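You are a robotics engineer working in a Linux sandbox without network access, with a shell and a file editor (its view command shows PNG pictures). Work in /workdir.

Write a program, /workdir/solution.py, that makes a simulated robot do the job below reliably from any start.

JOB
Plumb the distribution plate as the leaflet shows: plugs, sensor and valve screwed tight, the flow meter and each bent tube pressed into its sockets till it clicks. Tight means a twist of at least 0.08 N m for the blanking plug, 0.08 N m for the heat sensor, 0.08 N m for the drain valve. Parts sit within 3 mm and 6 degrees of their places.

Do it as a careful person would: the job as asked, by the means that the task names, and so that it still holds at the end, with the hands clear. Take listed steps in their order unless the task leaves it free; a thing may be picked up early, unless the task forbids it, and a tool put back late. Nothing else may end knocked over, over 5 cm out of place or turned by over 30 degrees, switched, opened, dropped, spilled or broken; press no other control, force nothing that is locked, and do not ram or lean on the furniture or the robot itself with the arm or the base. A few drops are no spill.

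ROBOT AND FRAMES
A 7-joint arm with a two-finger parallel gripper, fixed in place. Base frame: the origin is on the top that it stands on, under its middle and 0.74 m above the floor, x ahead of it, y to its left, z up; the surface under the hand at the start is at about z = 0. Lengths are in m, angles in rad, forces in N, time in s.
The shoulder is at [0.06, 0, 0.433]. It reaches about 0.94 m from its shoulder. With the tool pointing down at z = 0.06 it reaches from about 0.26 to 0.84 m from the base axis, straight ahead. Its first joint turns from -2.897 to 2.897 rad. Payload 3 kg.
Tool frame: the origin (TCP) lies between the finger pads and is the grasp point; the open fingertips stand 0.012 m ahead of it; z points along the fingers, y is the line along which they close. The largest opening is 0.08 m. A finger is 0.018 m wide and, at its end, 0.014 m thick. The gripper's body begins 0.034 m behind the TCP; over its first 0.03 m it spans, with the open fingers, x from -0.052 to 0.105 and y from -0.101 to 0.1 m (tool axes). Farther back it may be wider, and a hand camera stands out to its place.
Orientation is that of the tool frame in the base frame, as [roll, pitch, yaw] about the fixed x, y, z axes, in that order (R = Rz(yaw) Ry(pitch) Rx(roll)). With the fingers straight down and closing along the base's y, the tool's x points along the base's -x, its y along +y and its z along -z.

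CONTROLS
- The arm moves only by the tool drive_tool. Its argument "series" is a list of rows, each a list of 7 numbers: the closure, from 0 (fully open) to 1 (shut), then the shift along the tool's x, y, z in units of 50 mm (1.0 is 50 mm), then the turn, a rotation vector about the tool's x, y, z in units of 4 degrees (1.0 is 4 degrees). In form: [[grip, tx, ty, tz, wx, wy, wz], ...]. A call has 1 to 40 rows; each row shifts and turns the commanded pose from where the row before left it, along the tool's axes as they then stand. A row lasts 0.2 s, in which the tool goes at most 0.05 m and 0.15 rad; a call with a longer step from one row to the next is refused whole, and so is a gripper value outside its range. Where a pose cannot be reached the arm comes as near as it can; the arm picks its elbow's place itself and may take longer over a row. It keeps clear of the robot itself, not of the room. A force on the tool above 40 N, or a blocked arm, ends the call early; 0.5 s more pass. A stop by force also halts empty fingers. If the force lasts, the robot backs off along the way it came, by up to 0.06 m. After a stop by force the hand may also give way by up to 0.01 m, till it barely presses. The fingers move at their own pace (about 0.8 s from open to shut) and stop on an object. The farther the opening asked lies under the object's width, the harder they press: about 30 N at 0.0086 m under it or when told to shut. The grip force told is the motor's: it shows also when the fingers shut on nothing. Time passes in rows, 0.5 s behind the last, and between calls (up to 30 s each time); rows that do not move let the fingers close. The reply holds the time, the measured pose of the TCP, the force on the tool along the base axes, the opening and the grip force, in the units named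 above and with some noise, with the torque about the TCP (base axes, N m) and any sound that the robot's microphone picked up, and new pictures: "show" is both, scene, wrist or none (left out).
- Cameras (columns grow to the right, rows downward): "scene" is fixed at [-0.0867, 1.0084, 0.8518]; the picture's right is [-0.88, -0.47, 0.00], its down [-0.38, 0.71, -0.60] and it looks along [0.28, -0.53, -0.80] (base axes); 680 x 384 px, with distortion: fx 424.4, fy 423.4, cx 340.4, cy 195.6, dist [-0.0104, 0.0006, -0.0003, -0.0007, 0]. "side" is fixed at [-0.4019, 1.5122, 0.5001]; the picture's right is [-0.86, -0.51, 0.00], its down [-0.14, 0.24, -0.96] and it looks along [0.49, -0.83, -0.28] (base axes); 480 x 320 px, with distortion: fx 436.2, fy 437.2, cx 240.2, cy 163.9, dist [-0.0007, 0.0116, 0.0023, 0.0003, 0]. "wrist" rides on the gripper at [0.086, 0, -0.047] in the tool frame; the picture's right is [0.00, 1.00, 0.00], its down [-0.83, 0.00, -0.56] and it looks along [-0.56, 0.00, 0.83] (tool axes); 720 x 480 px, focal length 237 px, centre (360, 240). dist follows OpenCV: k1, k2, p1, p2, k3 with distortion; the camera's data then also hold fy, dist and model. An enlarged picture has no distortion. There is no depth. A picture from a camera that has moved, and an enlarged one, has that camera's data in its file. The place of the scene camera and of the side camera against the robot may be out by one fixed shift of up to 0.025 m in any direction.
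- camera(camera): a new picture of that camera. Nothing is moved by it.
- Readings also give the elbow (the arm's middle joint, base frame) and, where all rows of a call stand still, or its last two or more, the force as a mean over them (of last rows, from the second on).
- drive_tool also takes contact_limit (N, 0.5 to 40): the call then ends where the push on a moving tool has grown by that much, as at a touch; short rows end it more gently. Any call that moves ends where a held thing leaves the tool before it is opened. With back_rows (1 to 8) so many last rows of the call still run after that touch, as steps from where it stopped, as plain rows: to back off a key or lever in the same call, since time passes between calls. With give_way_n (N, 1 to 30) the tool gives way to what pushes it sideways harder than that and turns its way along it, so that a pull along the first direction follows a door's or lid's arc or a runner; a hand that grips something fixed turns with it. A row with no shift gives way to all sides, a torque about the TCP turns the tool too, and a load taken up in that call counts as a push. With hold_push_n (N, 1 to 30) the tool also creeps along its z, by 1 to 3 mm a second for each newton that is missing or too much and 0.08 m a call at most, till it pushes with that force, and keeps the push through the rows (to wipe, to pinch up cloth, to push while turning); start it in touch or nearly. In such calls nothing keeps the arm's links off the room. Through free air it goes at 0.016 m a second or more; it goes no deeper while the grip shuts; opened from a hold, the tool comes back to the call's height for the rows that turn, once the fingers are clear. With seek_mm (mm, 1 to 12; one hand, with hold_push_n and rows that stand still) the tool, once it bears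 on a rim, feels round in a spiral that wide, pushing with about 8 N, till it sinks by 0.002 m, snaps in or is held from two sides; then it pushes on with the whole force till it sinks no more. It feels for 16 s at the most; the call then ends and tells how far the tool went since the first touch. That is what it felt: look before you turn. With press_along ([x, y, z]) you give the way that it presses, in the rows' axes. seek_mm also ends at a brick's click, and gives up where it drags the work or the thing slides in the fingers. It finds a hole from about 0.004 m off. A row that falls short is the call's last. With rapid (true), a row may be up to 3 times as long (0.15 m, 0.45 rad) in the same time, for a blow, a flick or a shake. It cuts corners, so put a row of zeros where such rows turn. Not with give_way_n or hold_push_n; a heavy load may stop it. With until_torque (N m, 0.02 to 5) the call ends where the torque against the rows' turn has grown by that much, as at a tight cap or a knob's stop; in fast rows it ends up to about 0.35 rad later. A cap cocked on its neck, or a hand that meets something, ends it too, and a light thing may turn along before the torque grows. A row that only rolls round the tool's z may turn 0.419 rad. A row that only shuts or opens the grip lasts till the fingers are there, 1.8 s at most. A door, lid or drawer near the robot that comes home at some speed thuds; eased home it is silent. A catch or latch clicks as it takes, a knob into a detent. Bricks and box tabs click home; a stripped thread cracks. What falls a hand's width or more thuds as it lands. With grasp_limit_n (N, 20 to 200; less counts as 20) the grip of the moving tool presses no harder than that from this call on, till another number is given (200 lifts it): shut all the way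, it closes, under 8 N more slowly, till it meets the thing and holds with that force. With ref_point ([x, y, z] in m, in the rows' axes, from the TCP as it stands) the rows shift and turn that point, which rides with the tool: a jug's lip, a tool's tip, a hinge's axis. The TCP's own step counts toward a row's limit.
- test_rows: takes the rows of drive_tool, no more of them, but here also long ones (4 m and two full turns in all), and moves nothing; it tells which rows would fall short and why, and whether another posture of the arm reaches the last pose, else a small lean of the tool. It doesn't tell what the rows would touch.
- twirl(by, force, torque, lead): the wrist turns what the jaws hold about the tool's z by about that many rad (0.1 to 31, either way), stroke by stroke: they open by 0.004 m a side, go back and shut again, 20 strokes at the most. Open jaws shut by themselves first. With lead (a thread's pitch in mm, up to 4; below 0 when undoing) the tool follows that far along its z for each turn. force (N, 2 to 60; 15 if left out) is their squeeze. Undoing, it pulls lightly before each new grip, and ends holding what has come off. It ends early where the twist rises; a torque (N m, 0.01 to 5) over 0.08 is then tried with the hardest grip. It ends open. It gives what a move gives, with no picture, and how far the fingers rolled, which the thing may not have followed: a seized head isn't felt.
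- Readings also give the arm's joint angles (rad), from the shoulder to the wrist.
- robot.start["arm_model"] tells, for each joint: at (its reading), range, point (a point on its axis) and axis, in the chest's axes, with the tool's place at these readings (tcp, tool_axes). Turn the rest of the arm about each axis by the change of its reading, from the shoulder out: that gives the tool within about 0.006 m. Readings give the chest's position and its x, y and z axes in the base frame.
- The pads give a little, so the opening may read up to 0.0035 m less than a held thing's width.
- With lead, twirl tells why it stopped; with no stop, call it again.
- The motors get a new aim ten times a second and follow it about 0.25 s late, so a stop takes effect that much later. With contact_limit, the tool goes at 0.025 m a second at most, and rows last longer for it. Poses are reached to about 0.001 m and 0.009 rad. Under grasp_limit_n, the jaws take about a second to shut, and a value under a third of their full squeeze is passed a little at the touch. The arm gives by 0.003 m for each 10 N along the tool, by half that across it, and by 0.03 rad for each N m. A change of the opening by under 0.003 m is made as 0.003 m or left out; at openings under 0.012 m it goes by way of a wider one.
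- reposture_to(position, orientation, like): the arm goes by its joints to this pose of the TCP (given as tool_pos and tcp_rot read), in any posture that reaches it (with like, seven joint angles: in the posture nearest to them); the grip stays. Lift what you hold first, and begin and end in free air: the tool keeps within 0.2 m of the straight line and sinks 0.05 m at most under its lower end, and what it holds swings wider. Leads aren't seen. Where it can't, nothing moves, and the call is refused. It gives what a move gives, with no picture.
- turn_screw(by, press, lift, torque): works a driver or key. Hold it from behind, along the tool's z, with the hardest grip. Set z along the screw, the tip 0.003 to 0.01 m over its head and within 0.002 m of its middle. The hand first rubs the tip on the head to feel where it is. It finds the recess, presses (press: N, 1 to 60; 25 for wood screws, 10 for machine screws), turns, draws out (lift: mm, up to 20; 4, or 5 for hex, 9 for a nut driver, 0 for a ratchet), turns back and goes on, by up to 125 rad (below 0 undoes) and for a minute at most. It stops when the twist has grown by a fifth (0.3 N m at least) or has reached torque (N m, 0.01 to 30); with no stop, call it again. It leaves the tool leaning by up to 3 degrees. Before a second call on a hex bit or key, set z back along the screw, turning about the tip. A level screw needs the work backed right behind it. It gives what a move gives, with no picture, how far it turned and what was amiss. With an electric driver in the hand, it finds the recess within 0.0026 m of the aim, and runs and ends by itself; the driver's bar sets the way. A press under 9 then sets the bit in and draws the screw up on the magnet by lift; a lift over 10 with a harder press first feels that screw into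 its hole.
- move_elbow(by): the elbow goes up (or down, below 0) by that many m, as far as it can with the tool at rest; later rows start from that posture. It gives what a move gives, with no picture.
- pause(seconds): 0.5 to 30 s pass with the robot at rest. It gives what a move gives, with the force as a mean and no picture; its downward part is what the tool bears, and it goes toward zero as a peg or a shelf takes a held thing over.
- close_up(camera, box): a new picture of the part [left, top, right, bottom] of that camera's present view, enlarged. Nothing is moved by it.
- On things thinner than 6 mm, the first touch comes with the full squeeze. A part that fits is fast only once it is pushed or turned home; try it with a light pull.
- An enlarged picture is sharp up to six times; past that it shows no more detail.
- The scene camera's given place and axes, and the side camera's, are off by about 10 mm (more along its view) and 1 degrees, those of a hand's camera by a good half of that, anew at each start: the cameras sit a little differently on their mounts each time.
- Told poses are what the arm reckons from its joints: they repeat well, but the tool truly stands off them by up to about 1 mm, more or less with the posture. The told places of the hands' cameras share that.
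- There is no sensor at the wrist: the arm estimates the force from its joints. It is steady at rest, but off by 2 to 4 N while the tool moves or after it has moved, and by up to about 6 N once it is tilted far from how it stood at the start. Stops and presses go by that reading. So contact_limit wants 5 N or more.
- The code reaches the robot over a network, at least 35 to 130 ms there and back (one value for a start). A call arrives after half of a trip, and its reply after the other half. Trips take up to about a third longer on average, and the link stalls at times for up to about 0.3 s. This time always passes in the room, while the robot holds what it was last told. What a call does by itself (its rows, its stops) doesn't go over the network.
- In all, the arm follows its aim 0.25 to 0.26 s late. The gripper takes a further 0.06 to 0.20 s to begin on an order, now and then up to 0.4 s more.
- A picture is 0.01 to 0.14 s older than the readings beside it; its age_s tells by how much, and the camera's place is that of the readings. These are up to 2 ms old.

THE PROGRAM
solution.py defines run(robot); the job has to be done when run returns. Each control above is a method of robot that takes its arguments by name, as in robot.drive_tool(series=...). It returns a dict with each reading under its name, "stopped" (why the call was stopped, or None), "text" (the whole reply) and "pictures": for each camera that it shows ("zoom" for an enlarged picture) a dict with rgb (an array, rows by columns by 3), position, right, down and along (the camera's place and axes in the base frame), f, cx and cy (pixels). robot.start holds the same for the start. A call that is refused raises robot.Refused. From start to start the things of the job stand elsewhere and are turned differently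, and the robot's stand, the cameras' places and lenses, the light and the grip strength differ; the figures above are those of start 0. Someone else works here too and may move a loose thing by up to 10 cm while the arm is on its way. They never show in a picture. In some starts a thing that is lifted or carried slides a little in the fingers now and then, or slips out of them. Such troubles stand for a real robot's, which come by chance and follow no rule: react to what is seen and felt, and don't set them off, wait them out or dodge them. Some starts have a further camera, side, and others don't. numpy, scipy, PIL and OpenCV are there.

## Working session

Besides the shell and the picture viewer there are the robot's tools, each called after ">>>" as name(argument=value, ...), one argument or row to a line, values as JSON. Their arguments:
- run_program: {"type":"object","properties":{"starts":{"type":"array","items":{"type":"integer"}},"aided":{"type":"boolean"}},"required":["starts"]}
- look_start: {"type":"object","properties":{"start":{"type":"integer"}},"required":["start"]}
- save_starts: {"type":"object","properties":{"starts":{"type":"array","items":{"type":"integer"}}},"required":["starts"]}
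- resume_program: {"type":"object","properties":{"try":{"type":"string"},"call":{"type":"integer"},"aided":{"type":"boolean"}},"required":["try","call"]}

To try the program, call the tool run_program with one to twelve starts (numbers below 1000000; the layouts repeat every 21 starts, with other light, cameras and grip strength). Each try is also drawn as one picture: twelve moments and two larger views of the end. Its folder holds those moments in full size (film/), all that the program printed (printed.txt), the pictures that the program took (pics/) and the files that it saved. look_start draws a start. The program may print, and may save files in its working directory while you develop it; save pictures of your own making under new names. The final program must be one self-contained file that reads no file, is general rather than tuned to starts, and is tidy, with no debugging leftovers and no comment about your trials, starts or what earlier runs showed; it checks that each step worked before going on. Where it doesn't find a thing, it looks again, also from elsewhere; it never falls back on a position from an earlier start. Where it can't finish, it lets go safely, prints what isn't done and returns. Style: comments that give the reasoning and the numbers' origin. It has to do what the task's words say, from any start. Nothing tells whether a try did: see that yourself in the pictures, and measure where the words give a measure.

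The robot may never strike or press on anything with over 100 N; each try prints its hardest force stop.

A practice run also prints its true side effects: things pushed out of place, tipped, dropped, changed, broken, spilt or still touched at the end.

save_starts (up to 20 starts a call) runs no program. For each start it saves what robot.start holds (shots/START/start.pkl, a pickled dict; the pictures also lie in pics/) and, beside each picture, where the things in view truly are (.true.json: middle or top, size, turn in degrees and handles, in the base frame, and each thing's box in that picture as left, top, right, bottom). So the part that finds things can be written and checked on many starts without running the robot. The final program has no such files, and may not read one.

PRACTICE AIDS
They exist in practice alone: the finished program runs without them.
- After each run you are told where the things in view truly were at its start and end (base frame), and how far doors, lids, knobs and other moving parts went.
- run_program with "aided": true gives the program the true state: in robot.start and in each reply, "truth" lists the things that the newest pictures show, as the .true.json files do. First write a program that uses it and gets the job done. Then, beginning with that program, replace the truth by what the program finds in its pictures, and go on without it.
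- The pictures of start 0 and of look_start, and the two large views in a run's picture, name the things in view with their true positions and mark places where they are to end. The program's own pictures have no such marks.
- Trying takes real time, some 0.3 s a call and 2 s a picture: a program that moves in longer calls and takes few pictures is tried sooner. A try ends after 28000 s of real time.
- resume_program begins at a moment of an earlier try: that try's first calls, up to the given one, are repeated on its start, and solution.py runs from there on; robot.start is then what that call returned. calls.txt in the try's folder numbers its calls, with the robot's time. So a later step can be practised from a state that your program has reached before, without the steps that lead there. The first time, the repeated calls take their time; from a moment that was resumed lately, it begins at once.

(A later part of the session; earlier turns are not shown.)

```bash
cd /workdir; cat src/70_grasp.py; cat dev/log.py dev/drop.py build.sh
```

```text
# ------------------------------------------------------------------------------------------------
# Choosing how to hold a part. Costs are in rough units of one extra move of a part.
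# ------------------------------------------------------------------------------------------------

PLAY = 0.004            # on either side of a part between the open fingers
STANDOFF = 0.05         # the hand comes and goes straight along its fingers for this far
MOST_TILT = 65 * DEG
STROKE = 60 * DEG       # one turn of the hand in screwing; short enough for the port next to the robot's stand
TIP_GAP, PALM_GAP = 0.0012, 0.0035      # arm and sight err by about 1 mm; the palm's shape is less sure
PALM_CORNERS = PALM_SKIN[ConvexHull(PALM_SKIN).vertices]
PATIENCE = 12000        # poses of the hand that are checked in one round of planning, which bounds its time
IN_THE_WAY = 1.2        # the cost of clearing one loose part away first
# Where on the pads a hold may lie (tool x and z), and the cost. The corners reach what lies flat.
PAD_SPOTS = [(0, 0.003, 0), (0, 0.0075, 0.1), (0.006, 0.0085, 0.3), (-0.006, 0.0085, 0.3)]

Grip = namedtuple('Grip', 'hand hold width rough')          # the hand and the hold in the part's frame
Move = namedtuple('Move', 'part cost leaving grip turn goal blockers')      # leaving is the goal's share of the cost


def mouth(kind):
    """The height of the holes' rims over a seated part's feet."""
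    return (PORT_TOP if kind.screwed else SOCKET_TOP) - SEATED


def hand_skin(openings):
    """Points on the hand at each opening, and the gap that each point should keep."""
    tips = finger_skin(openings)
    points = np.concatenate([tips, np.broadcast_to(PALM_SKIN, (len(tips), *PALM_SKIN.shape))], 1)
    return points, np.r_[np.full(tips.shape[1], TIP_GAP), np.full(len(PALM_SKIN), PALM_GAP)]


def backed(hands, by=STANDOFF):
    return hands @ frame(p=-Z * by)


def lifted(poses, by):
    return frame(p=Z * by) @ poses


def ride(poses, points):
    """Each set of points under its own pose."""
    return points @ poses[:, :3, :3].transpose(0, 2, 1) + poses[:, None, :3, 3]


def tilt(hands):
    return np.arccos(np.clip(-hands[..., 2, 2], -1, 1))


def squeeze(slack, ample=0.004):
    """The cost of a narrow margin; no margin at all rules a pose out."""
    return np.where(slack < 0, np.inf, 0.4 * (1 - np.minimum(slack / ample, 1)) ** 2)


def leaning(ups, widths):
    """The tilts of hands, given the third rows of their poses; endless if too great or if the hand is in the table."""
    angle = np.arccos(np.clip(-ups[:, 2], -1, 1))
    tip = ups[:, 3] + 0.012 * ups[:, 2] - 0.009 * abs(ups[:, 0]) - (widths / 2 + PLAY + 0.014) * abs(ups[:, 1])
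    angle[(angle > MOST_TILT) | (tip < TIP_GAP)] = np.inf
    for some in batches(np.flatnonzero(np.isfinite(angle)), 10000):
        angle[some[(ups[some, :3] @ PALM_CORNERS.T).min(1) + ups[some, 3] < PALM_GAP]] = np.inf
    return angle


class Grips:
    """All ways to take a part where it is: its holds, with the hand at any pitch and any spot of the pads.

    A round part counts as lying in any of its turns, which begin with a level x axis. Rolls and pitches
    are tried in steps; offset moves them on by parts of a step, to find a grip that lies in between.
    """

    def __init__(self, part, offset=(0, 0)):
        kind, self.part, self.turns = part.model, part, np.eye(4)[None]
        frames, widths, costs = (np.array(column) for column in zip(*kind.holds))
        if kind.screwed:
            self.turns = frame(rot(Z * (np.arctan2(-part.pose[2, 0], part.pose[2, 1]) + offset[0] * 15 * DEG))) @ kind.turns
        elif kind is not METER:
            frames = frames @ frame(rot(X * offset[0] * ROLL_STEP))
        # To stand up what lies takes nearly all the pitch that the hand's shape allows.
        step = 5 if lean(part.pose) > 10 * DEG else 7.5 if kind.screwed else 15
        pitches = (np.arange(0, 360, step) + offset[1] * step) * DEG
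        ways = np.array([frame(rot(Y * pitch)) @ frame(p=[-x, 0, -z]) for pitch in pitches for x, z, _ in PAD_SPOTS])
        tilts = np.array([leaning((up @ frames @ ways).transpose(1, 0, 2).reshape(-1, 4), np.repeat(widths, len(ways)))
                          for up in (part.pose @ self.turns)[:, 2]])
        usable = np.flatnonzero(np.isfinite(tilts).any(0))
        holds, way = np.divmod(usable, len(ways))
        self.tilts, self.hands = tilts[:, usable], frames[holds] @ ways[way]
        self.holds, self.widths, self.rough = frames[holds], widths[holds], costs[holds] >= ROUGH
        self.levers = length((frames[holds, :3, 3] - kind.skin.mean(0))[:, :2])
        self.costs = costs[holds] + 3 * self.levers + np.array(PAD_SPOTS)[way % len(PAD_SPOTS), 2]
        self.kind, self.starts, self.checked = kind, part.pose @ self.turns, {}

    def __getitem__(self, i):
        return Grip(self.hands[i], self.holds[i], self.widths[i], self.rough[i])

    def axial(self):
        """The grips in which a roll of the hand turns the part about its own axis."""
        return (tilt(self.hands) < DEG) & (length(self.hands[:, :2, 3]) < 0.001) & ~self.rough

    def fits(self, some):
        """Whether the hand gets round the part, and touches it with its pads only."""
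        shut, wide = hand_skin(self.widths[some])[0], hand_skin(self.widths[some] + PLAY)[0]
        points = np.concatenate([ride(self.hands[some], shut), ride(backed(self.hands[some], 0.025), wide)], 1)
        return distance([Thing(self.kind, np.eye(4))], points, 0.001).min(1) > -0.0008

    def taking(self, cell, turns, some):
        """The costs and blockers of taking the part with these grips; each is worked out only once."""
        keys = list(zip(turns, some))
        if new := [key for key in keys if key not in self.checked]:
            self.checked.update(dict.fromkeys(new, (np.inf, set())))
            turns, some = np.array(new)[self.fits(np.array(new)[:, 1])].T
            if len(some):
                starts = self.starts[turns]
                results = access(cell, self.part, starts, starts @ self.hands[some], self.widths[some])
                self.checked.update(zip(zip(turns, some), zip(*results)))
        return [self.checked[key][0] for key in keys], [self.checked[key][1] for key in keys]

    def blindness(self, some):
        """From 0 to 1, how little the hand's camera sees of the part's feet."""
        rim = np.array([rot(Z * k * np.pi / 4) @ [0.0075, 0, 0.002] for k in range(8)])
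        points = np.tile((self.kind.feet[:, None] + rim).reshape(-1, 3), (len(some), 1, 1))
        in_hand = ride(np.linalg.inv(self.hands[some]), points)
        eyes = np.broadcast_to(carry(self.hands[some], CAMERA[None, :3, 3]), points.shape)
        seen = ~self.kind.shape.hides(points.reshape(-1, 3), eyes).reshape(len(some), -1)
        ahead = put(inv(CAMERA), in_hand)
        seen &= (abs(ahead[..., :2]) * FOCAL < ahead[..., 2:] * (CENTRE - 15)).all(-1)
        for width in np.unique(self.widths[some]):
            rows = self.widths[some] == width
            seen[rows] &= ~Shape(fingers(width)).hides(in_hand[rows].reshape(-1, 3), CAMERA[:3, 3]).reshape(rows.sum(), -1)
        # A foot seen from straight above tells little, even where nothing covers it.
        slant = length(unit(eyes - points)[..., :2])
        share = np.minimum((seen * np.minimum(slant / 0.3, 1)).reshape(len(some), -1, 8).sum(2) / 4, 1)
        return 1 - 0.85 * share.max(1) - 0.15 * share.min(1)


def errand(hands, screwing=False):
    """The poses that the hand has to reach when it takes or leaves a part."""
    return [backed(hands), hands, lifted(hands, 0.035)] + ([hands @ frame(rot(Z * STROKE))] if screwing else [])


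def access(cell, part, poses, hands, widths):
    """What it costs to take or leave the part at each pose with each hand, and which loose parts are in the way."""
    skin, margins = hand_skin(np.minimum(widths + 2 * cell.play, OPEN))
    others = [thing for thing in cell.loose if thing is not part]
    slack, loose_slack = np.full(len(hands), 0.004), np.full((len(hands), len(others)), 0.004)
    alive = np.arange(len(hands))
    cell.patience -= len(hands)
    for back, up in (0, 0), (STANDOFF, 0), (0, 0.025), (0, 0.06), (STANDOFF, 0.05):
        gaps = np.maximum(margins, 0.003) if back else margins * cell.caution
        points = ride(lifted(backed(hands[alive], back), up), skin[alive])
        slack[alive] = np.minimum(slack[alive], (clearance(cell.fixtures + cell.fitted, points, 0.008) - gaps).min(1))
        points, alive = points[slack[alive] >= 0], alive[slack[alive] >= 0]
        if not len(alive):
            break
        # The part may touch its neighbours where it lies, but it must not be caught under one.
        load = carry(lifted(poses[alive], up / 2), part.model.skin[::3])
        for k, thing in enumerate(others):
            if length(hands[alive, :3, 3] - thing.pose[:3, 3]).min() < 0.35:
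                near = np.minimum((distance([thing], points, 0.009) - gaps).min(1) - 0.001,
                                  3 * (distance([thing], load, 0.001).min(1) + 0.001))
                loose_slack[alive, k] = np.minimum(loose_slack[alive, k], near)
    room = np.full(len(hands), -1.0)
    if len(alive):
        room[alive] = postures_for(cell.arm, cell.fixtures, errand(hands[alive]))[1]
    blocked = loose_slack < 0
    slack = np.minimum(slack, np.where(blocked, 1, loose_slack).min(1, initial=1))
    clearing = np.where(blocked, [np.inf if thing in cell.waiting else IN_THE_WAY + 2 * lean(thing.model.rests[0]) for thing in others], 0).sum(1)
    shunned = sum((abs(hands - failed)[:, :3] < [0.25, 0.25, 0.25, 0.015]).all((1, 2)) for failed in cell.failed)
    return (squeeze(slack) + squeeze(room - 0.04, 0.3) + clearing + 0.7 * shunned ** 2,
            [{thing for thing, flag in zip(others, row) if flag} for row in blocked])


def plan_move(cell, grips, goals, extra, limit, exact=False):
    """The cheapest way, under limit, to bring a part to one of the goals; None if there is none.

    extra is a further cost for each grip. An exact move wants an upright hand and the feet in sight.
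    The grips are tried in the order of their tilts' cost, till the rest cannot beat the best so far.
    """
    part = grips.part
    if not len(goals) or np.all(extra >= limit):
        return None
    ending = leaning(goals[0, 2] @ grips.hands, grips.widths)       # the goals differ in spot and heading only
    bound = grips.costs + extra + (1.0 if exact else 0.3) * ending + 0.3 * grips.tilts
    order = np.argsort(bound, axis=None)[:min(np.isfinite(bound).sum(), 9000)]
    best, ends = None, {}
    for turn, some in (np.unravel_index(chunk, bound.shape) for chunk in batches(order, 60)):
        if bound[turn[0], some[0]] >= limit or cell.patience < 0:
            break
        costs = bound[turn, some] + (0.6 * grips.blindness(some) if exact else 0)
        turn, some, costs = (column[costs < limit] for column in (turn, some, costs))
        taking, blockers = grips.taking(cell, turn, some)
        for k in np.argsort(costs + taking):
            if costs[k] + taking[k] >= limit:
                break
            g = some[k]
            if g not in ends:
                hands = goals @ grips.hands[g]
                leaving, more = access(cell, part, goals, hands, np.full(len(goals), grips.widths[g]))
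                if exact and grips.kind.screwed:        # a stroke takes the hand on through the goals before it
                    sweep = [np.arange(len(goals)) - k for k in range(round(STROKE * len(goals) / 2 / np.pi) + 1)]
                    leaving, more = leaving[sweep].max(0), [set().union(*(more[i] for i in row)) for row in zip(*sweep)]
                    leaving[postures_for(cell.arm, cell.fixtures, errand(hands, True))[1] < 0.04] = np.inf
                ends[g] = leaving.min(), goals[leaving.argmin()], more[leaving.argmin()]
            cost = costs[k] + taking[k] + ends[g][0]
            if cost < limit:
                best = Move(part, cost, ends[g][0], grips[g], grips.turns[turn[k]], ends[g][1], blockers[k] | ends[g][2])
                limit = cost - 0.06
    return best


def open_spots(cell, part, count=2):
    """Spots of the table with much room round them, well within reach.

    A part that is only in the way leaves the best spot to the parts that have to be gripped anew.
    """
    size = part.model.size
    grid = np.array([[x, y, 0] for x in np.arange(-0.38, 0.5 - size, 0.02) for y in np.arange(size - 0.33, 0.33 - size, 0.02)])
    spots = put(cell.plate, grid) * [1, 1, 0]
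    free = np.min([distance(cell.things(part), spots + Z * z, 0.25) for z in (0.01, 0.04, 0.08)], 0) - size
    remote = 0.6 * np.maximum(abs(length(spots[:, :2] - SHOULDER) - 0.53) - 0.1, 0) + 0.02 * length(spots - part.pose[:3, 3])
    if cell.waiting:
        free = np.minimum(free, length(spots - spots[np.argmax(np.minimum(free, 0.12) - remote)]) - size - 0.05)
    return spots[spread_out(spots, np.argsort(remote - np.minimum(free, 0.1)), 0.08, count)]


def parking(kind, pose, spots):
    """The pose, with the part's middle over each spot, at all headings."""
    pose = shifted(pose, -put(pose, kind.middle) * [1, 1, 0])
    return np.array([frame(rot(Z * k * np.pi / 6), spot) @ pose for spot in spots for k in range(12)])


def on_table(kind, pose):
    return shifted(pose, -Z * put(pose, kind.skin)[:, 2].min())


def come_to_rest(kind, pose):
    """How a part will lie on the table if it is let go there in about this pose."""
    ups = np.concatenate(kind.rests[:, 2, :3] @ kind.turns[:, :3, :3])
    return on_table(kind, pose @ frame(swing(ups[np.argmax(ups @ pose[2, :3])], pose[2, :3])))


def height_of_weight(kind, pose):
    return put(on_table(kind, pose), kind.skin.mean(0))[2]


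def landings(kind, rest):
    """Poses in which a part can be let go so that it ends in the rest, each with a cost.

    The hand cannot pitch by a full quarter turn close to the table. So the part may still lean, by
    two thirds of the angle at which it would tip, and may fall the last few mm.
    """
    poses = [(rest, 0)]
    for side in 1, -1:
        for angle in side * np.array([3, 6, 12, 18]) * DEG:
            near, nearer = (height_of_weight(kind, rest @ frame(rot(X * angle * k))) for k in (1.6, 1.4))
            if near <= nearer:
                break
            poses.append((on_table(kind, rest @ frame(rot(X * angle))), 0.2 + 2 * abs(angle)))
    return sorted([(lifted(pose, drop), cost + 120 * drop) for pose, cost in poses for drop in (0, 0.003, 0.006)],
                  key=lambda row: row[1])


def plan_fitting(cell, grips, place):
    """The move that takes a part to its place at once, if one is to be had."""
    # A long tube that is pushed near one end does not click, and has to be gripped again.
    extra = np.where(grips.axial(), 0, np.inf) if grips.kind.screwed else np.minimum(grips.levers / 0.07, 0.8) ** 2
    return plan_move(cell, grips, place @ grips.kind.turns, extra, 7, exact=True)
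< truncated lines 268-276 >
...h, np.inf, 1 + cost)
            best = plan_move(cell, grips, parking(kind, pose, spots), extra, best.cost - 0.1 if best else limit) or best
    return best


def plan_lying(cell, grips, limit, useful=lambda pose: True):
    """A move that lays a part down at an open spot, in a pose that is useful."""
    kind, now = grips.kind, on_table(grips.kind, grips.starts[0])
    rests = sorted([rest for rest in kind.rests if 60 * DEG < lean(rest) < 100 * DEG], key=lambda rest: -rest[2, :3] @ now[2, :3])
    options = [(pose, np.where(grips.rough, np.inf, 1.5 + cost)) for rest in rests[:2] for pose, cost in landings(kind, rest)]
    if height_of_weight(kind, now) < height_of_weight(kind, come_to_rest(kind, now)) + 0.008:
        options.insert(0, (lifted(now, 0.002), 1.5))
    spots = open_spots(cell, grips.part, 3)
    for pose, extra in options:
        goals = parking(kind, pose, spots)
        for _ in range(12):
            if not (move := plan_move(cell, grips, goals, extra, limit)):
                break
            if useful(move.goal):
                return move
            goals = goals[(np.array([apart(goal, move.goal) for goal in goals]) > [0.07, 40 * DEG]).any(1)]
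    return None


def ever_bolder(cell):
    """Offsets for the grips to try while no move is found; in the second round the hand keeps less room."""
    for cell.caution, cell.play in (1, PLAY), (0.2, 0.6 * PLAY):
        for offset in (0, 0), (0.5, 0), (0, 0.5), (0.5, 0.5):
            cell.patience = PATIENCE
            yield offset


def plan_aside(cell, part):
    """A move that takes a part out of the way, if there is one."""
    for offset in ever_bolder(cell):
        grips = Grips(part, offset)
        if move := plan_standing(cell, grips) or plan_lying(cell, grips, 9):
            return move
    return None


def in_its_holes(kind, pose, place):
    feet = put(pose, kind.feet)[:, None] - put(place, kind.feet)
    return length(feet).min(1).max() < mouth(kind) + 0.001 and lean(pose) < 10 * DEG


def plan_step(cell, part, place):
    """The next move toward fitting a part, if there is one: to its place, or to where it can be gripped better."""
    def grips_at(pose):
        grips = Grips(Thing(part.model, pose))
        grips.part = part
        return grips

    def useful(pose):
        pose = come_to_rest(part.model, pose)
        grips = grips_at(pose)
        return lean(pose) < DEG or plan_standing(cell, grips, 4.5) or plan_fitting(cell, grips, place)

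    for offset in ever_bolder(cell):
        grips = Grips(part, offset)
        if in_its_holes(part.model, part.pose, place):      # a push fit is pressed once more, and nearer its middle
            if move := (plan_fitting(cell, grips, place) if part.model.screwed else
                        plan_move(cell, grips, part.pose[None], 20 * grips.levers, 7)):
                return move
        direct = plan_fitting(cell, grips, place)
        parked = plan_standing(cell, grips, direct.cost - 0.1 if direct else 9)
        if direct and parked:
            later = plan_fitting(cell, grips_at(parked.goal), place)
            if not later or parked.cost + later.cost > direct.cost:
                parked = None
        best = parked or direct
        if not best or best.blockers:       # getting it out as it lies may be easier than clearing the way
            parked = plan_lying(cell, grips, best.cost - best.leaving - 1.5 if best else 9, useful) or parked
        if parked or direct:
            return parked or direct
    return plan_aside(cell, part)       # in the open there may be more ways


def first_move(cell, part, plan, waiting=()):
    """The planned move of the part, or the one that has to come before it since another part is in the way.

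    A part that cannot be moved aside is planned round. Gives None if no move is left.
    """
    locate(cell, part)
    stuck = []
    while True:
        cell.waiting = [*waiting, *stuck]
        move = plan(cell, part)
        if not move or not move.blockers:
            return move
        stuck.append(max(move.blockers, key=lambda thing: thing.model.size))
        if move := first_move(cell, stuck[-1], plan_aside, [*waiting, part]):
            return move

# ---- development logging
_T0=time.time();_C=[None];_PICS=[]
_LOG=open('log.txt','w')
def P(*a): print('%4d %4d'%(time.time()-_T0,_C[0].arm.reply['t'] if _C[0] else 0),*a,flush=True,file=_LOG)
class Spy:
    def __init__(s,r): s.r=r;s.truth=[];s.Refused=r.Refused;s.start=r.start;s.n=0;s.see(r.start)
    def see(s,r):
        if r.get('truth'): s.truth=r['truth']
    def __getattr__(s,n):
        def f(**k):
            
            try: r=getattr(s.r,n)(**k)
            except s.Refused as e: P('   REFUSED',s.n,n,str(e)[:200]);raise
            s.n+=1;s.see(r)
            if n=='test_rows' and 'fall short' in r['text']: P('   SHORT',s.n,len(k['series']),r['text'][:330].replace('\n',' | '))
            if n=='twirl': s.rolled+=r['fingers rolled']
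            if 'seek_mm' in k: P('   SEEK',r.get('the tool went since the first touch'))
            if r.get('stopped') and 'twist at' not in r['stopped']: P('   STOP',s.n,n,r['stopped'].replace('the force on the tool changed by as much as was asked','touch')[:90].split(';')[0],np.array(r.get('tool_pos',0))*1e3,r.get('ft_force'))
            h=[l for l in r['text'].splitlines() if l.startswith('heard')]
            if h and h!=['heard: snap']: P('   SOUND',s.n,h)
            return r
        return f
def _err(k,T):
    tr=[t for t in _C[0].robot.truth if t['name'].replace('bent ','')==k.name]
    if not tr: return ''
    H=[Q for kk,Q in STEPS if kk is k][0][:3,:3];s=k.skin@H.T;cen=put(T,((s.min(0)+s.max(0))/2)@H)
    t=min(tr,key=lambda t:length(cen-t['centre']));return 'err %s tilt %.1f/%s'%(((cen-t['centre'])*1e3).round(1),lean(T)/DEG,t['tilt'])
def _nm(k): return k.name.split()[k.screwed or k is METER]
def _say(m,part):
    h=part.pose@m.turn@m.grip.hand;e=m.goal@m.grip.hand
    return '%.2f t%d/%d hold %s'%(m.cost,tilt(h)/DEG,tilt(e)/DEG,(m.grip.hold[:3,3]*1e3).round())+(' lean%d'%(lean(m.goal)/DEG) if lean(m.goal)>.1 else '')+(' rough' if m.grip.rough else '')+(' BOLD' if _C[0].caution<1 else '')+''.join(' !'+b.model.name[:6] for b in m.blockers)
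def _wrap(name,after=None,before=None):
    g=globals()[name]
    def f(*a,**k):
        if before: before(*a,**k)
        r=g(*a,**k)
        if after: after(r,*a,**k)
        return r
    globals()[name]=f
def _draw(view,items,tag):
    im=view.rgb.copy()
    for model,T,hid in items:
        p,t,w=model.contour(put(inv(T),view.eye))
        if len(p):
            k=~hid(put(T,p),view);p=p[k]
        for a in view.pixels(put(T,p)):
            if abs(a).max()<5000: cv2.circle(im,tuple((a*16).astype(int).tolist()),12,(255,0,255) if model is not PLATE else (255,255,0),-1,cv2.LINE_AA,4)
    cv2.imwrite('o%04d_%s.jpg'%(_C[0].robot.n,tag),im[...,::-1])
def _keep(tag,**k):
    pickle.dump(k,open('k%04d_%s.pkl'%(_C[0].robot.n,tag),'wb'))
def _things(ts): return [(getattr(t.model,'name',''),t.pose) for t in ts]
_wrap('take_stock',lambda r,c,*a:P('stock',[_nm(p.model) for p in c.loose],'doubt',[_nm(p.model) for p in r if missing(c,p.model)]))
def _a(r,c,p):
    P('inspect',_nm(p.model),'%.2f'%r[0],put(p.pose,p.model.middle)*1e3,'lean %.0f'%(lean(p.pose)/DEG),_err(p.model,p.pose))
    for i,v in enumerate(r[1]): _draw(v,[(p.model,p.pose,screen(c.things(p)))],'insp%d'%i)
_wrap('inspect',_a)
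_wrap('plan_step',lambda r,c,p,pl:P('plan',_nm(p.model),r and _say(r,p),r and in_its_holes(p.model,r.goal,pl)))
_wrap('plan_aside',lambda r,c,p:P('aside',_nm(p.model),r and _say(r,p)))
_wrap('take',lambda r,c,m,s:P('took call',c.robot.n,'w %.1f'%(c.arm.width*1e3),'short',(c.load.pose@m.grip.hand)[:3,3]*1e3))
_wrap('lift_off',lambda r,c:r or P('CAUGHT'))
_fo=fit_outline
def fit_outline(*a,**k):
    r=_fo(*a,**k);who=sys._getframe(1).f_code.co_name
    if who=='last_look': P('  hover',r[1]/(r[2]+1e-9),r[2].round(),(r[0][:3,3]-a[1][:3,3])*1e3);_draw(a[2][-1],[(a[0],r[0],a[3])],'hover')
    if who=='fitted': _FITS.append(r)
    return r
import sys,os
_FITS=[]
def _b(c,v,w): c._was=c.load.pose.copy();_FITS.clear()
def _a(r,c,vs,w):
    l=c.load;d=inv(l.grip.hold)@l.grip.hand@l.pose@l.grip.hold;i=int(np.argmin([abs(f[0]-l.part.pose).max() for f in _FITS]))
    P('  inhand %.2f #%d'%(r,i),_FITS[i][1]/(_FITS[i][2]+1e-9),_FITS[i][2].round(),'shift',(d[:3,3]*1e3).round(1),'rot',(rotvec(d[:3,:3])/DEG).round(1),_err(l.kind,l.part.pose))
    _keep('hand',views=[pack(v) for v in vs],kind=l.kind.name,grip=tuple(l.grip),was=c._was,now=l.pose,plate=c.plate,truth=c.robot.truth,fitted=_things(c.fitted))
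    for j,v in enumerate(vs): _draw(v,[(l.kind,l.part.pose,screen(c.fitted))],'hand%d'%j)
_wrap('fit_in_hand',_a,_b)
def _a(r,c,p,pl):
    c._seen=r
    if VERBOSE: P('  place',(r[1][:3,3]-pl[:3,3])*1e3,rotvec(r[1][:3,:3]@pl[:3,:3].T)/DEG)
_wrap('look_at_place',_a)
_wrap('steer',lambda r,a,l,h,hs:VERBOSE and P('  steer %.2f'%(r*1e3),err6(a,lifted(h,hs[-1])),a.force))
_wrap('bear_down',lambda r,c,z,f,*d:P('  bear',f,r,c.arm.force-z,'z %.1f'%(c.load.part.pose[2,3]*1e3-28.4)))
_wrap('turn',lambda r,c,w:P('  turn',w,r[:60],'rolled %.1f'%(c.robot.rolled/2/np.pi)),lambda c,w:setattr(c.robot,'rolled',0))
def _a(r,c,p,pl):
    P('SEAT',_nm(p.model),np.round(np.array(r)*1e3,1),_err(p.model,pl),'call',c.robot.n)
    for j,v in enumerate(c._seen[0]): _draw(v,[(p.model,c._seen[1],screen(c.things(p)))],'seat%d'%j)
_wrap('heights_over_seat',_a)
def _a(r,arm,goal,posture,things,load,margin):
    if abs(posture[4])>1.6: P('   wrist out',polar(goal),r)
    if not r:
        P('   NOWAY',_C[0].robot.n,polar(arm.pose),polar(goal),arm.posture);_keep('way',pose=arm.pose,posture=arm.posture,goal=goal,width=arm.width,load=load,**_state(_C[0]))
_wrap('cross_over',_a)
_wrap('hop',lambda r,a,T,q:r or P('   NOHOP',_C[0].robot.n,polar(T),q,a.posture))
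_wrap('set_down',lambda r,c,g:P('set down, call',c.robot.n))
_wrap('search_round',None,lambda c,p:P('search',_nm(p.model),p.pose[:3,3]));_wrap('search_table',None,lambda c:P('search table'))
_wrap('calibrate_fixed',lambda r,vs,pl:P('scene',None if r is None else ((r[:3,3]-vs[0].eye)*1e3,rotvec(r[:3,:3]@vs[0].pose[:3,:3].T)/DEG)))
def pack(v):
    return dict(rgb=cv2.imencode('.png',v.rgb)[1],f=v.f,cx=v.centre[0]+.5,cy=v.centre[1]+.5,hand=v.hand,opening=v.opening,pose=v.pose)
def _state(c):
    return dict(seat=(c.seat.camera,c.seat.drift),plate=c.plate,fix=[f.pose for f in c.fixtures],loose=_things(c.loose),fitted=_things(c.fitted),opening=c.arm.opening,start=c._start,scene=pack(c.scene),known=c.scene_known)
_wrap('advance',None,lambda c,*a:_keep('cell',**_state(c)))
def _load(c,d):
    K={k.name:k for k in KINDS};s=d['scene']
    c.seat.camera,c.seat.drift=d['seat'];c.plate=d['plate'];c.scene=View({**s,'rgb':cv2.imdecode(s['rgb'],1)},s['pose']);c.scene_known=d['known']
    c.fixtures=[STAND]+[Thing(m,p) for m,p in zip([WALL,PLATE,LEAFLET_BODY]+BOARDS,d['fix'][1:])]
    c.loose=[Thing(K[n],p) for n,p in d['loose']];c.fitted=[Thing(K[n],p) for n,p in d['fitted']]
_Cell=Cell;RESUME=None;ONLY={};VERBOSE=False;USE_CACHE=True
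def Cell(robot):
    sp=Spy(robot);d=RESUME and pickle.load(open(RESUME,'rb'))
    if d: sp.start=d['start'];sp.n=int(RESUME.split('/')[-1][1:5])
    c=_C[0]=_Cell(sp);c._start={k:v for k,v in sp.start.items() if k!='pictures'}
    if d: c.arm.note(robot.start);c.arm.opening=d['opening'];_load(c,d)
    else: c._key='/workdir/cache/%s.pkl'%'_'.join('%.4f'%x for x in robot.start['pictures']['scene']['position'])
    return c
_look=look_over_table
def look_over_table(c):
    if RESUME: return True
    if USE_CACHE and os.path.exists(c._key): _load(c,pickle.load(open(c._key,'rb')));return True
    _look(c)
    try: pickle.dump(_state(c),open(c._key,'wb'))
    except OSError: pass
    return True
_work=work_on
def work_on(c,kind,place):
    i=int(np.argmin([abs(c.plate@p-place).max() for k,p in STEPS]))
    if ONLY and i not in ONLY or RESUME and any(abs(f.pose[:3,3]-place[:3,3]).max()<1e-3 for f in c.fitted): return True
    return _work(c,kind,place)
_persist=persist
def persist(c,action,tries):
    def f():
        try: return action()
        except Exception as e:
            P('EXC call',c.robot.n,e,'|',' '.join([fr.name for fr in traceback.extract_tb(e.__traceback__) if fr.name not in('f','<lambda>')][3:]));raise
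    return _persist(c,f,tries)
import traceback
_print=print
def print(*a,**k):
    if 'file' in k or not str(a[0]).startswith('Trying'): _print(*a,**k)

# ---- drop experiment
_rng=np.random.default_rng(int(time.time()*1000)%100000);DROPS=1;TRIES=9;_left={};_mode=[None];SCREW=False
def _drop(c):
    P('DROP',_nm(c.load.kind),_mode[0],c.arm.pose[:3,3]*1e3,'plate',put(inv(c.plate),c.arm.pose[:3,3])*1e3);_mode[0]=None
    c.arm.grip(min(c.arm.width+0.012,OPEN));c.arm.follow([],rest=3)
    l=c.load;l.part.pose=c.arm.pose@l.pose;c.load=None;lose(c,l.part)
    feel(c.arm,backed(c.arm.pose,0.02));c.arm.grip(0)
    t=[t for t in c.robot.truth if t['name'].replace('bent ','')==l.kind.name]
    raise Trouble('dropped')
_ch=check_hold
def check_hold(c):
    if c.load: _ch(c)
_lo=lift_off
def lift_off(c):
    r=_lo(c);i=_step[0]
    if r and _left.setdefault(i,DROPS)>0 and sys._getframe(1).f_code.co_name=='advance':
        _left[i]-=1;_mode[0]=str(_rng.choice(['lift','hop','hover'],p=[.25,.5,.25]))
        if _mode[0]=='lift': _drop(c)
    return r
_hp=hop
def hop(arm,T,q):
    c=_C[0]
    if c.load and _mode[0]=='hop' and length(T[:3,3]-arm.pose[:3,3])>0.04:
        mid=arm.posture+(q-arm.posture)*_rng.uniform(.1,1)
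        if _hp(arm,arm.joints.forward(mid[None])[0][0],mid): _drop(c)
    return _hp(arm,T,q)
_ct=carry_to
def carry_to(c,*a):
    _ct(c,*a)
    if _mode[0]: _drop(c)
_step=[0];_wk=work_on
def work_on(c,kind,place):
    _step[0]=int(np.argmin([abs(c.plate@p-place).max() for k,p in STEPS]));return _wk(c,kind,place)
if not SCREW:
    def screw_in(c): return True
    _ih=is_home
    def is_home(c,p,pl):
        if p.model.screwed: return True
        return _ih(c,p,pl)
_ps=persist
def persist(c,a,n):
    r=_ps(c,a,TRIES if n>10 else n)
    if not r:
        P('GAVEUP',_step[0],[(t['name'],np.round(t['centre'],3),t['tilt']) for t in c.robot.truth if t['name'].replace('bent ','')==STEPS[_step[0]][0].name])
        _ps(c,lambda:clear_hand(c) or True,2)
    return True
def _a(r,c,*a): P('  truth',[(np.round(np.array(t['centre'])*1e3).tolist(),t['tilt']) for t in c.robot.truth if any(t['name'].replace('bent ','')==k.name for k in KINDS if missing(c,k))])
_wrap('take_stock',_a)
#!/bin/bash
# build.sh [dev file]: concatenates the sources, optionally with a development tail
cd /workdir
if [ -n "$1" ]; then cat src/*.py dev/exp_head.py "$@" > solution.py; else cat src/*.py > solution.py; fi
cat src/*.py > dev/lib.py
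python3 -m py_compile solution.py && rm -rf __pycache__
python3 dev/check.py dev/lib.py
grep -h "^def \|^class " src/*.py | sed 's/[(:].*//' | sort | uniq -d
```

```bash
cd /workdir; sed -n 262,280p src/70_grasp.py; awk 'length>120{print FILENAME":"FNR": "$0}' src/*.py; cat dev/sub.py dev/exp_head.py; cat /tmp/k4.out
```

```text
def plan_fitting(cell, grips, place):
    """The move that takes a part to its place at once, if one is to be had."""
    # A long tube that is pushed near one end does not click, and has to be gripped again.
    extra = np.where(grips.axial(), 0, np.inf) if grips.kind.screwed else np.minimum(grips.levers / 0.07, 0.8) ** 2
    return plan_move(cell, grips, place @ grips.kind.turns, extra, 7, exact=True)


def plan_standing(cell, grips, limit=9):
    """A move that stands a part up at an open spot, if it can stand."""
    kind, best = grips.kind, None
    if lean(kind.rests[0]) < DEG and limit > 1:
        spots = open_spots(cell, grips.part)
        for pose, cost in landings(kind, kind.rests[0])[:1 if lean(grips.starts[0]) < 10 * DEG else None]:
            extra = np.where(grips.rough, np.inf, 1 + cost)
            best = plan_move(cell, grips, parking(kind, pose, spots), extra, best.cost - 0.1 if best else limit) or best
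    return best


src/20_arm.py:124:         return not any(self.note(self.robot.drive_tool(series=some, **options))['stopped'] for some in batches(rows, 40))
src/30_view.py:50:         return cv2.convertScaleAbs(cv2.merge([edge_field(self.smooth, self.faint), np.zeros(self.size[::-1], np.float32)]),
src/40_parts.py:121:     bars = [(np.array([x, y, z]), X) for x in np.arange(-4, 5) * 0.006 for y, z in ((0, 0.04), (0, 0.021), (0.012, 0.0305))]
src/45_world.py:47:         return hides([Thing(Model(fingers(view.opening) + PALM[:1 if on_hand else None]), view.hand), *things], points, view.eye)
src/45_world.py:79:     return Model([box([-0.21, 0, -0.16], [0.21, 0.302, 0], LEAFLET_FACE)], [straight(*put(LEAFLET_FACE, pair)) for pair in ends])
src/45_world.py:84: LEAFLET_BODY = Model([box([-0.214, 0, -0.16], [0.214, 0.306, 0], LEAFLET_FACE), box([-0.214, -0.005, 0], [0.214, 0.01, 0.006])])
src/45_world.py:86: BOARDS = [board([0.184, 0.22, 0.02]), board([0.19, 0.16, 0.02], [rod([0.075, 0.018, 0.02], [0.075, 0.018, 0.084], 0.005)]),
src/45_world.py:91: STAND = Thing(Model([box([-0.25, -0.1305, 0.065], [0.1475, 0.2165, 0.102]), rod([-0.01, 0.045, 0], [-0.01, 0.045, 0.07], 0.125),
src/45_world.py:92:                      rod([0.04, 0, 0.1], [0.04, 0, 0.3], 0.095), rod([-0.2, 0.16, 0.1], [-0.2, 0.16, 1], 0.07)]), np.eye(4))
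src/50_find.py:68:     """1 for poses in which a part can rest, 0.5 for those that float, topple or graze something, 0 within a known thing."""
src/50_find.py:90:     inner, outer = (cv2.boxFilter(wood / (count + 0.1), -1, tuple((size + more).tolist()), normalize=False) for more in (0, 12))
src/50_find.py:94:     pose, found, seen = fit_outline(model, shifted(plate, plate[:3, :3] @ [xs[i], ys[j], 0]), views, screen([]), sigma, 0.003)
src/50_find.py:110:                            for yaw in np.arange(-20, 20.1, 0.7) * DEG]), LEAFLET.outline[level & (LEAFLET.outline[:, 0] ** 2 < 0.03)])
src/50_find.py:111:     pose = best(np.array([T @ frame(p=X * x) for T in rough[:20] for x in np.arange(-0.2, 0.2, 0.002)]), LEAFLET.outline)[0]
src/55_motion.py:24:     """The room round forearm and wrist, whose balls are 0.06 m in radius. To go with the joints', 0.01 m counts as 0.05."""
src/60_sight.py:120:         merit = np.array([1 - hides(others, points, eye).mean() for eye in eyes]) - 0.03 * abs(spins - polar(self.arm.pose)[5])
src/70_grasp.py:76:             self.turns = frame(rot(Z * (np.arctan2(-part.pose[2, 0], part.pose[2, 1]) + offset[0] * 15 * DEG))) @ kind.turns
src/70_grasp.py:129:             seen[rows] &= ~Shape(fingers(width)).hides(in_hand[rows].reshape(-1, 3), CAMERA[:3, 3]).reshape(rows.sum(), -1)
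src/70_grasp.py:167:     clearing = np.where(blocked, [np.inf if thing in cell.waiting else IN_THE_WAY + 2 * lean(thing.model.rests[0]) for thing in others], 0).sum(1)
src/70_grasp.py:206:                 best = Move(part, cost, ends[g][0], grips[g], grips.turns[turn[k]], ends[g][1], blockers[k] | ends[g][2])
src/70_grasp.py:217:     grid = np.array([[x, y, 0] for x in np.arange(-0.38, 0.5 - size, 0.02) for y in np.arange(size - 0.33, 0.33 - size, 0.02)])
src/70_grasp.py:220:     remote = 0.6 * np.maximum(abs(length(spots[:, :2] - SHOULDER) - 0.53) - 0.1, 0) + 0.02 * length(spots - part.pose[:3, 3])
src/70_grasp.py:284:     rests = sorted([rest for rest in kind.rests if 60 * DEG < lean(rest) < 100 * DEG], key=lambda rest: -rest[2, :3] @ now[2, :3])
src/70_grasp.py:285:     options = [(pose, np.where(grips.rough, np.inf, 1.5 + cost)) for rest in rests[:2] for pose, cost in landings(kind, rest)]
src/80_work.py:37:     pose, found, seen = fit_outline(kind, part.pose, views, screen(cell.things(part)), sigma, 0.0012, 0.0008, move.grip.hold)
def sub(f,a,b):
    f='/workdir/'+f;s=open(f).read();assert a in s,(f,a);open(f,'w').write(s.replace(a,b))
def cut(f,a,b,new):
    f='/workdir/'+f;s=open(f).read();i=s.index(a);j=s.index(b,i) if b else len(s);open(f,'w').write(s[:i]+new+s[j:])
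np.set_printoptions(suppress=True,linewidth=200,precision=2)
import pickle,time
def err6(a,T):
    return np.r_[(a.pose[:3,3]-T[:3,3]),rotvec(a.pose[:3,:3]@T[:3,:3].T)]*1e3
21 35s n17 tr0.3s top 0.15/0.29 | plug gold:1.00 t0/0 > 0.31 t0/0 | valve 1.74 t22/22 > 0.19 t0/0 | meter red:1.26 t14/14 > 1.90 t4/4 lean90[sw look] > 1.70 t49/40 | orange 0.43 t0/0[sw take]
22 21s n14 tr0.2s top 0.15/0.25 | plug gold:1.00 t0/0 > 0.26 t0/0 | orange 0.43 t0/0[sw take]
23 36s n17 tr0.3s top 0.15/0.25 | plug gold:1.00 t0/0 > 0.51 t0/0[ROW[ 0.25  0.42  0.02  0.    0.   -1.66][ 0.05  0.85  0.41  2.85  0.56 -0.58  1.08]-1.00] | plug 1.44 t0/0 > 0.26 t0/0 | valve 1.41 t14/15[sw take] > 0.29 t0/0 | sensor 0.51 t0/0[sw take] | meter 1.79 t1/1 lean88 > 1.86 t50/39 | orange 0.45 t0/0[sw take]
24 22s n14 tr0.3s top 0.16/0.23 | plug 1.97 t22/22 > 0.26 t0/0 | orange 0.43 t0/0[sw take]
```

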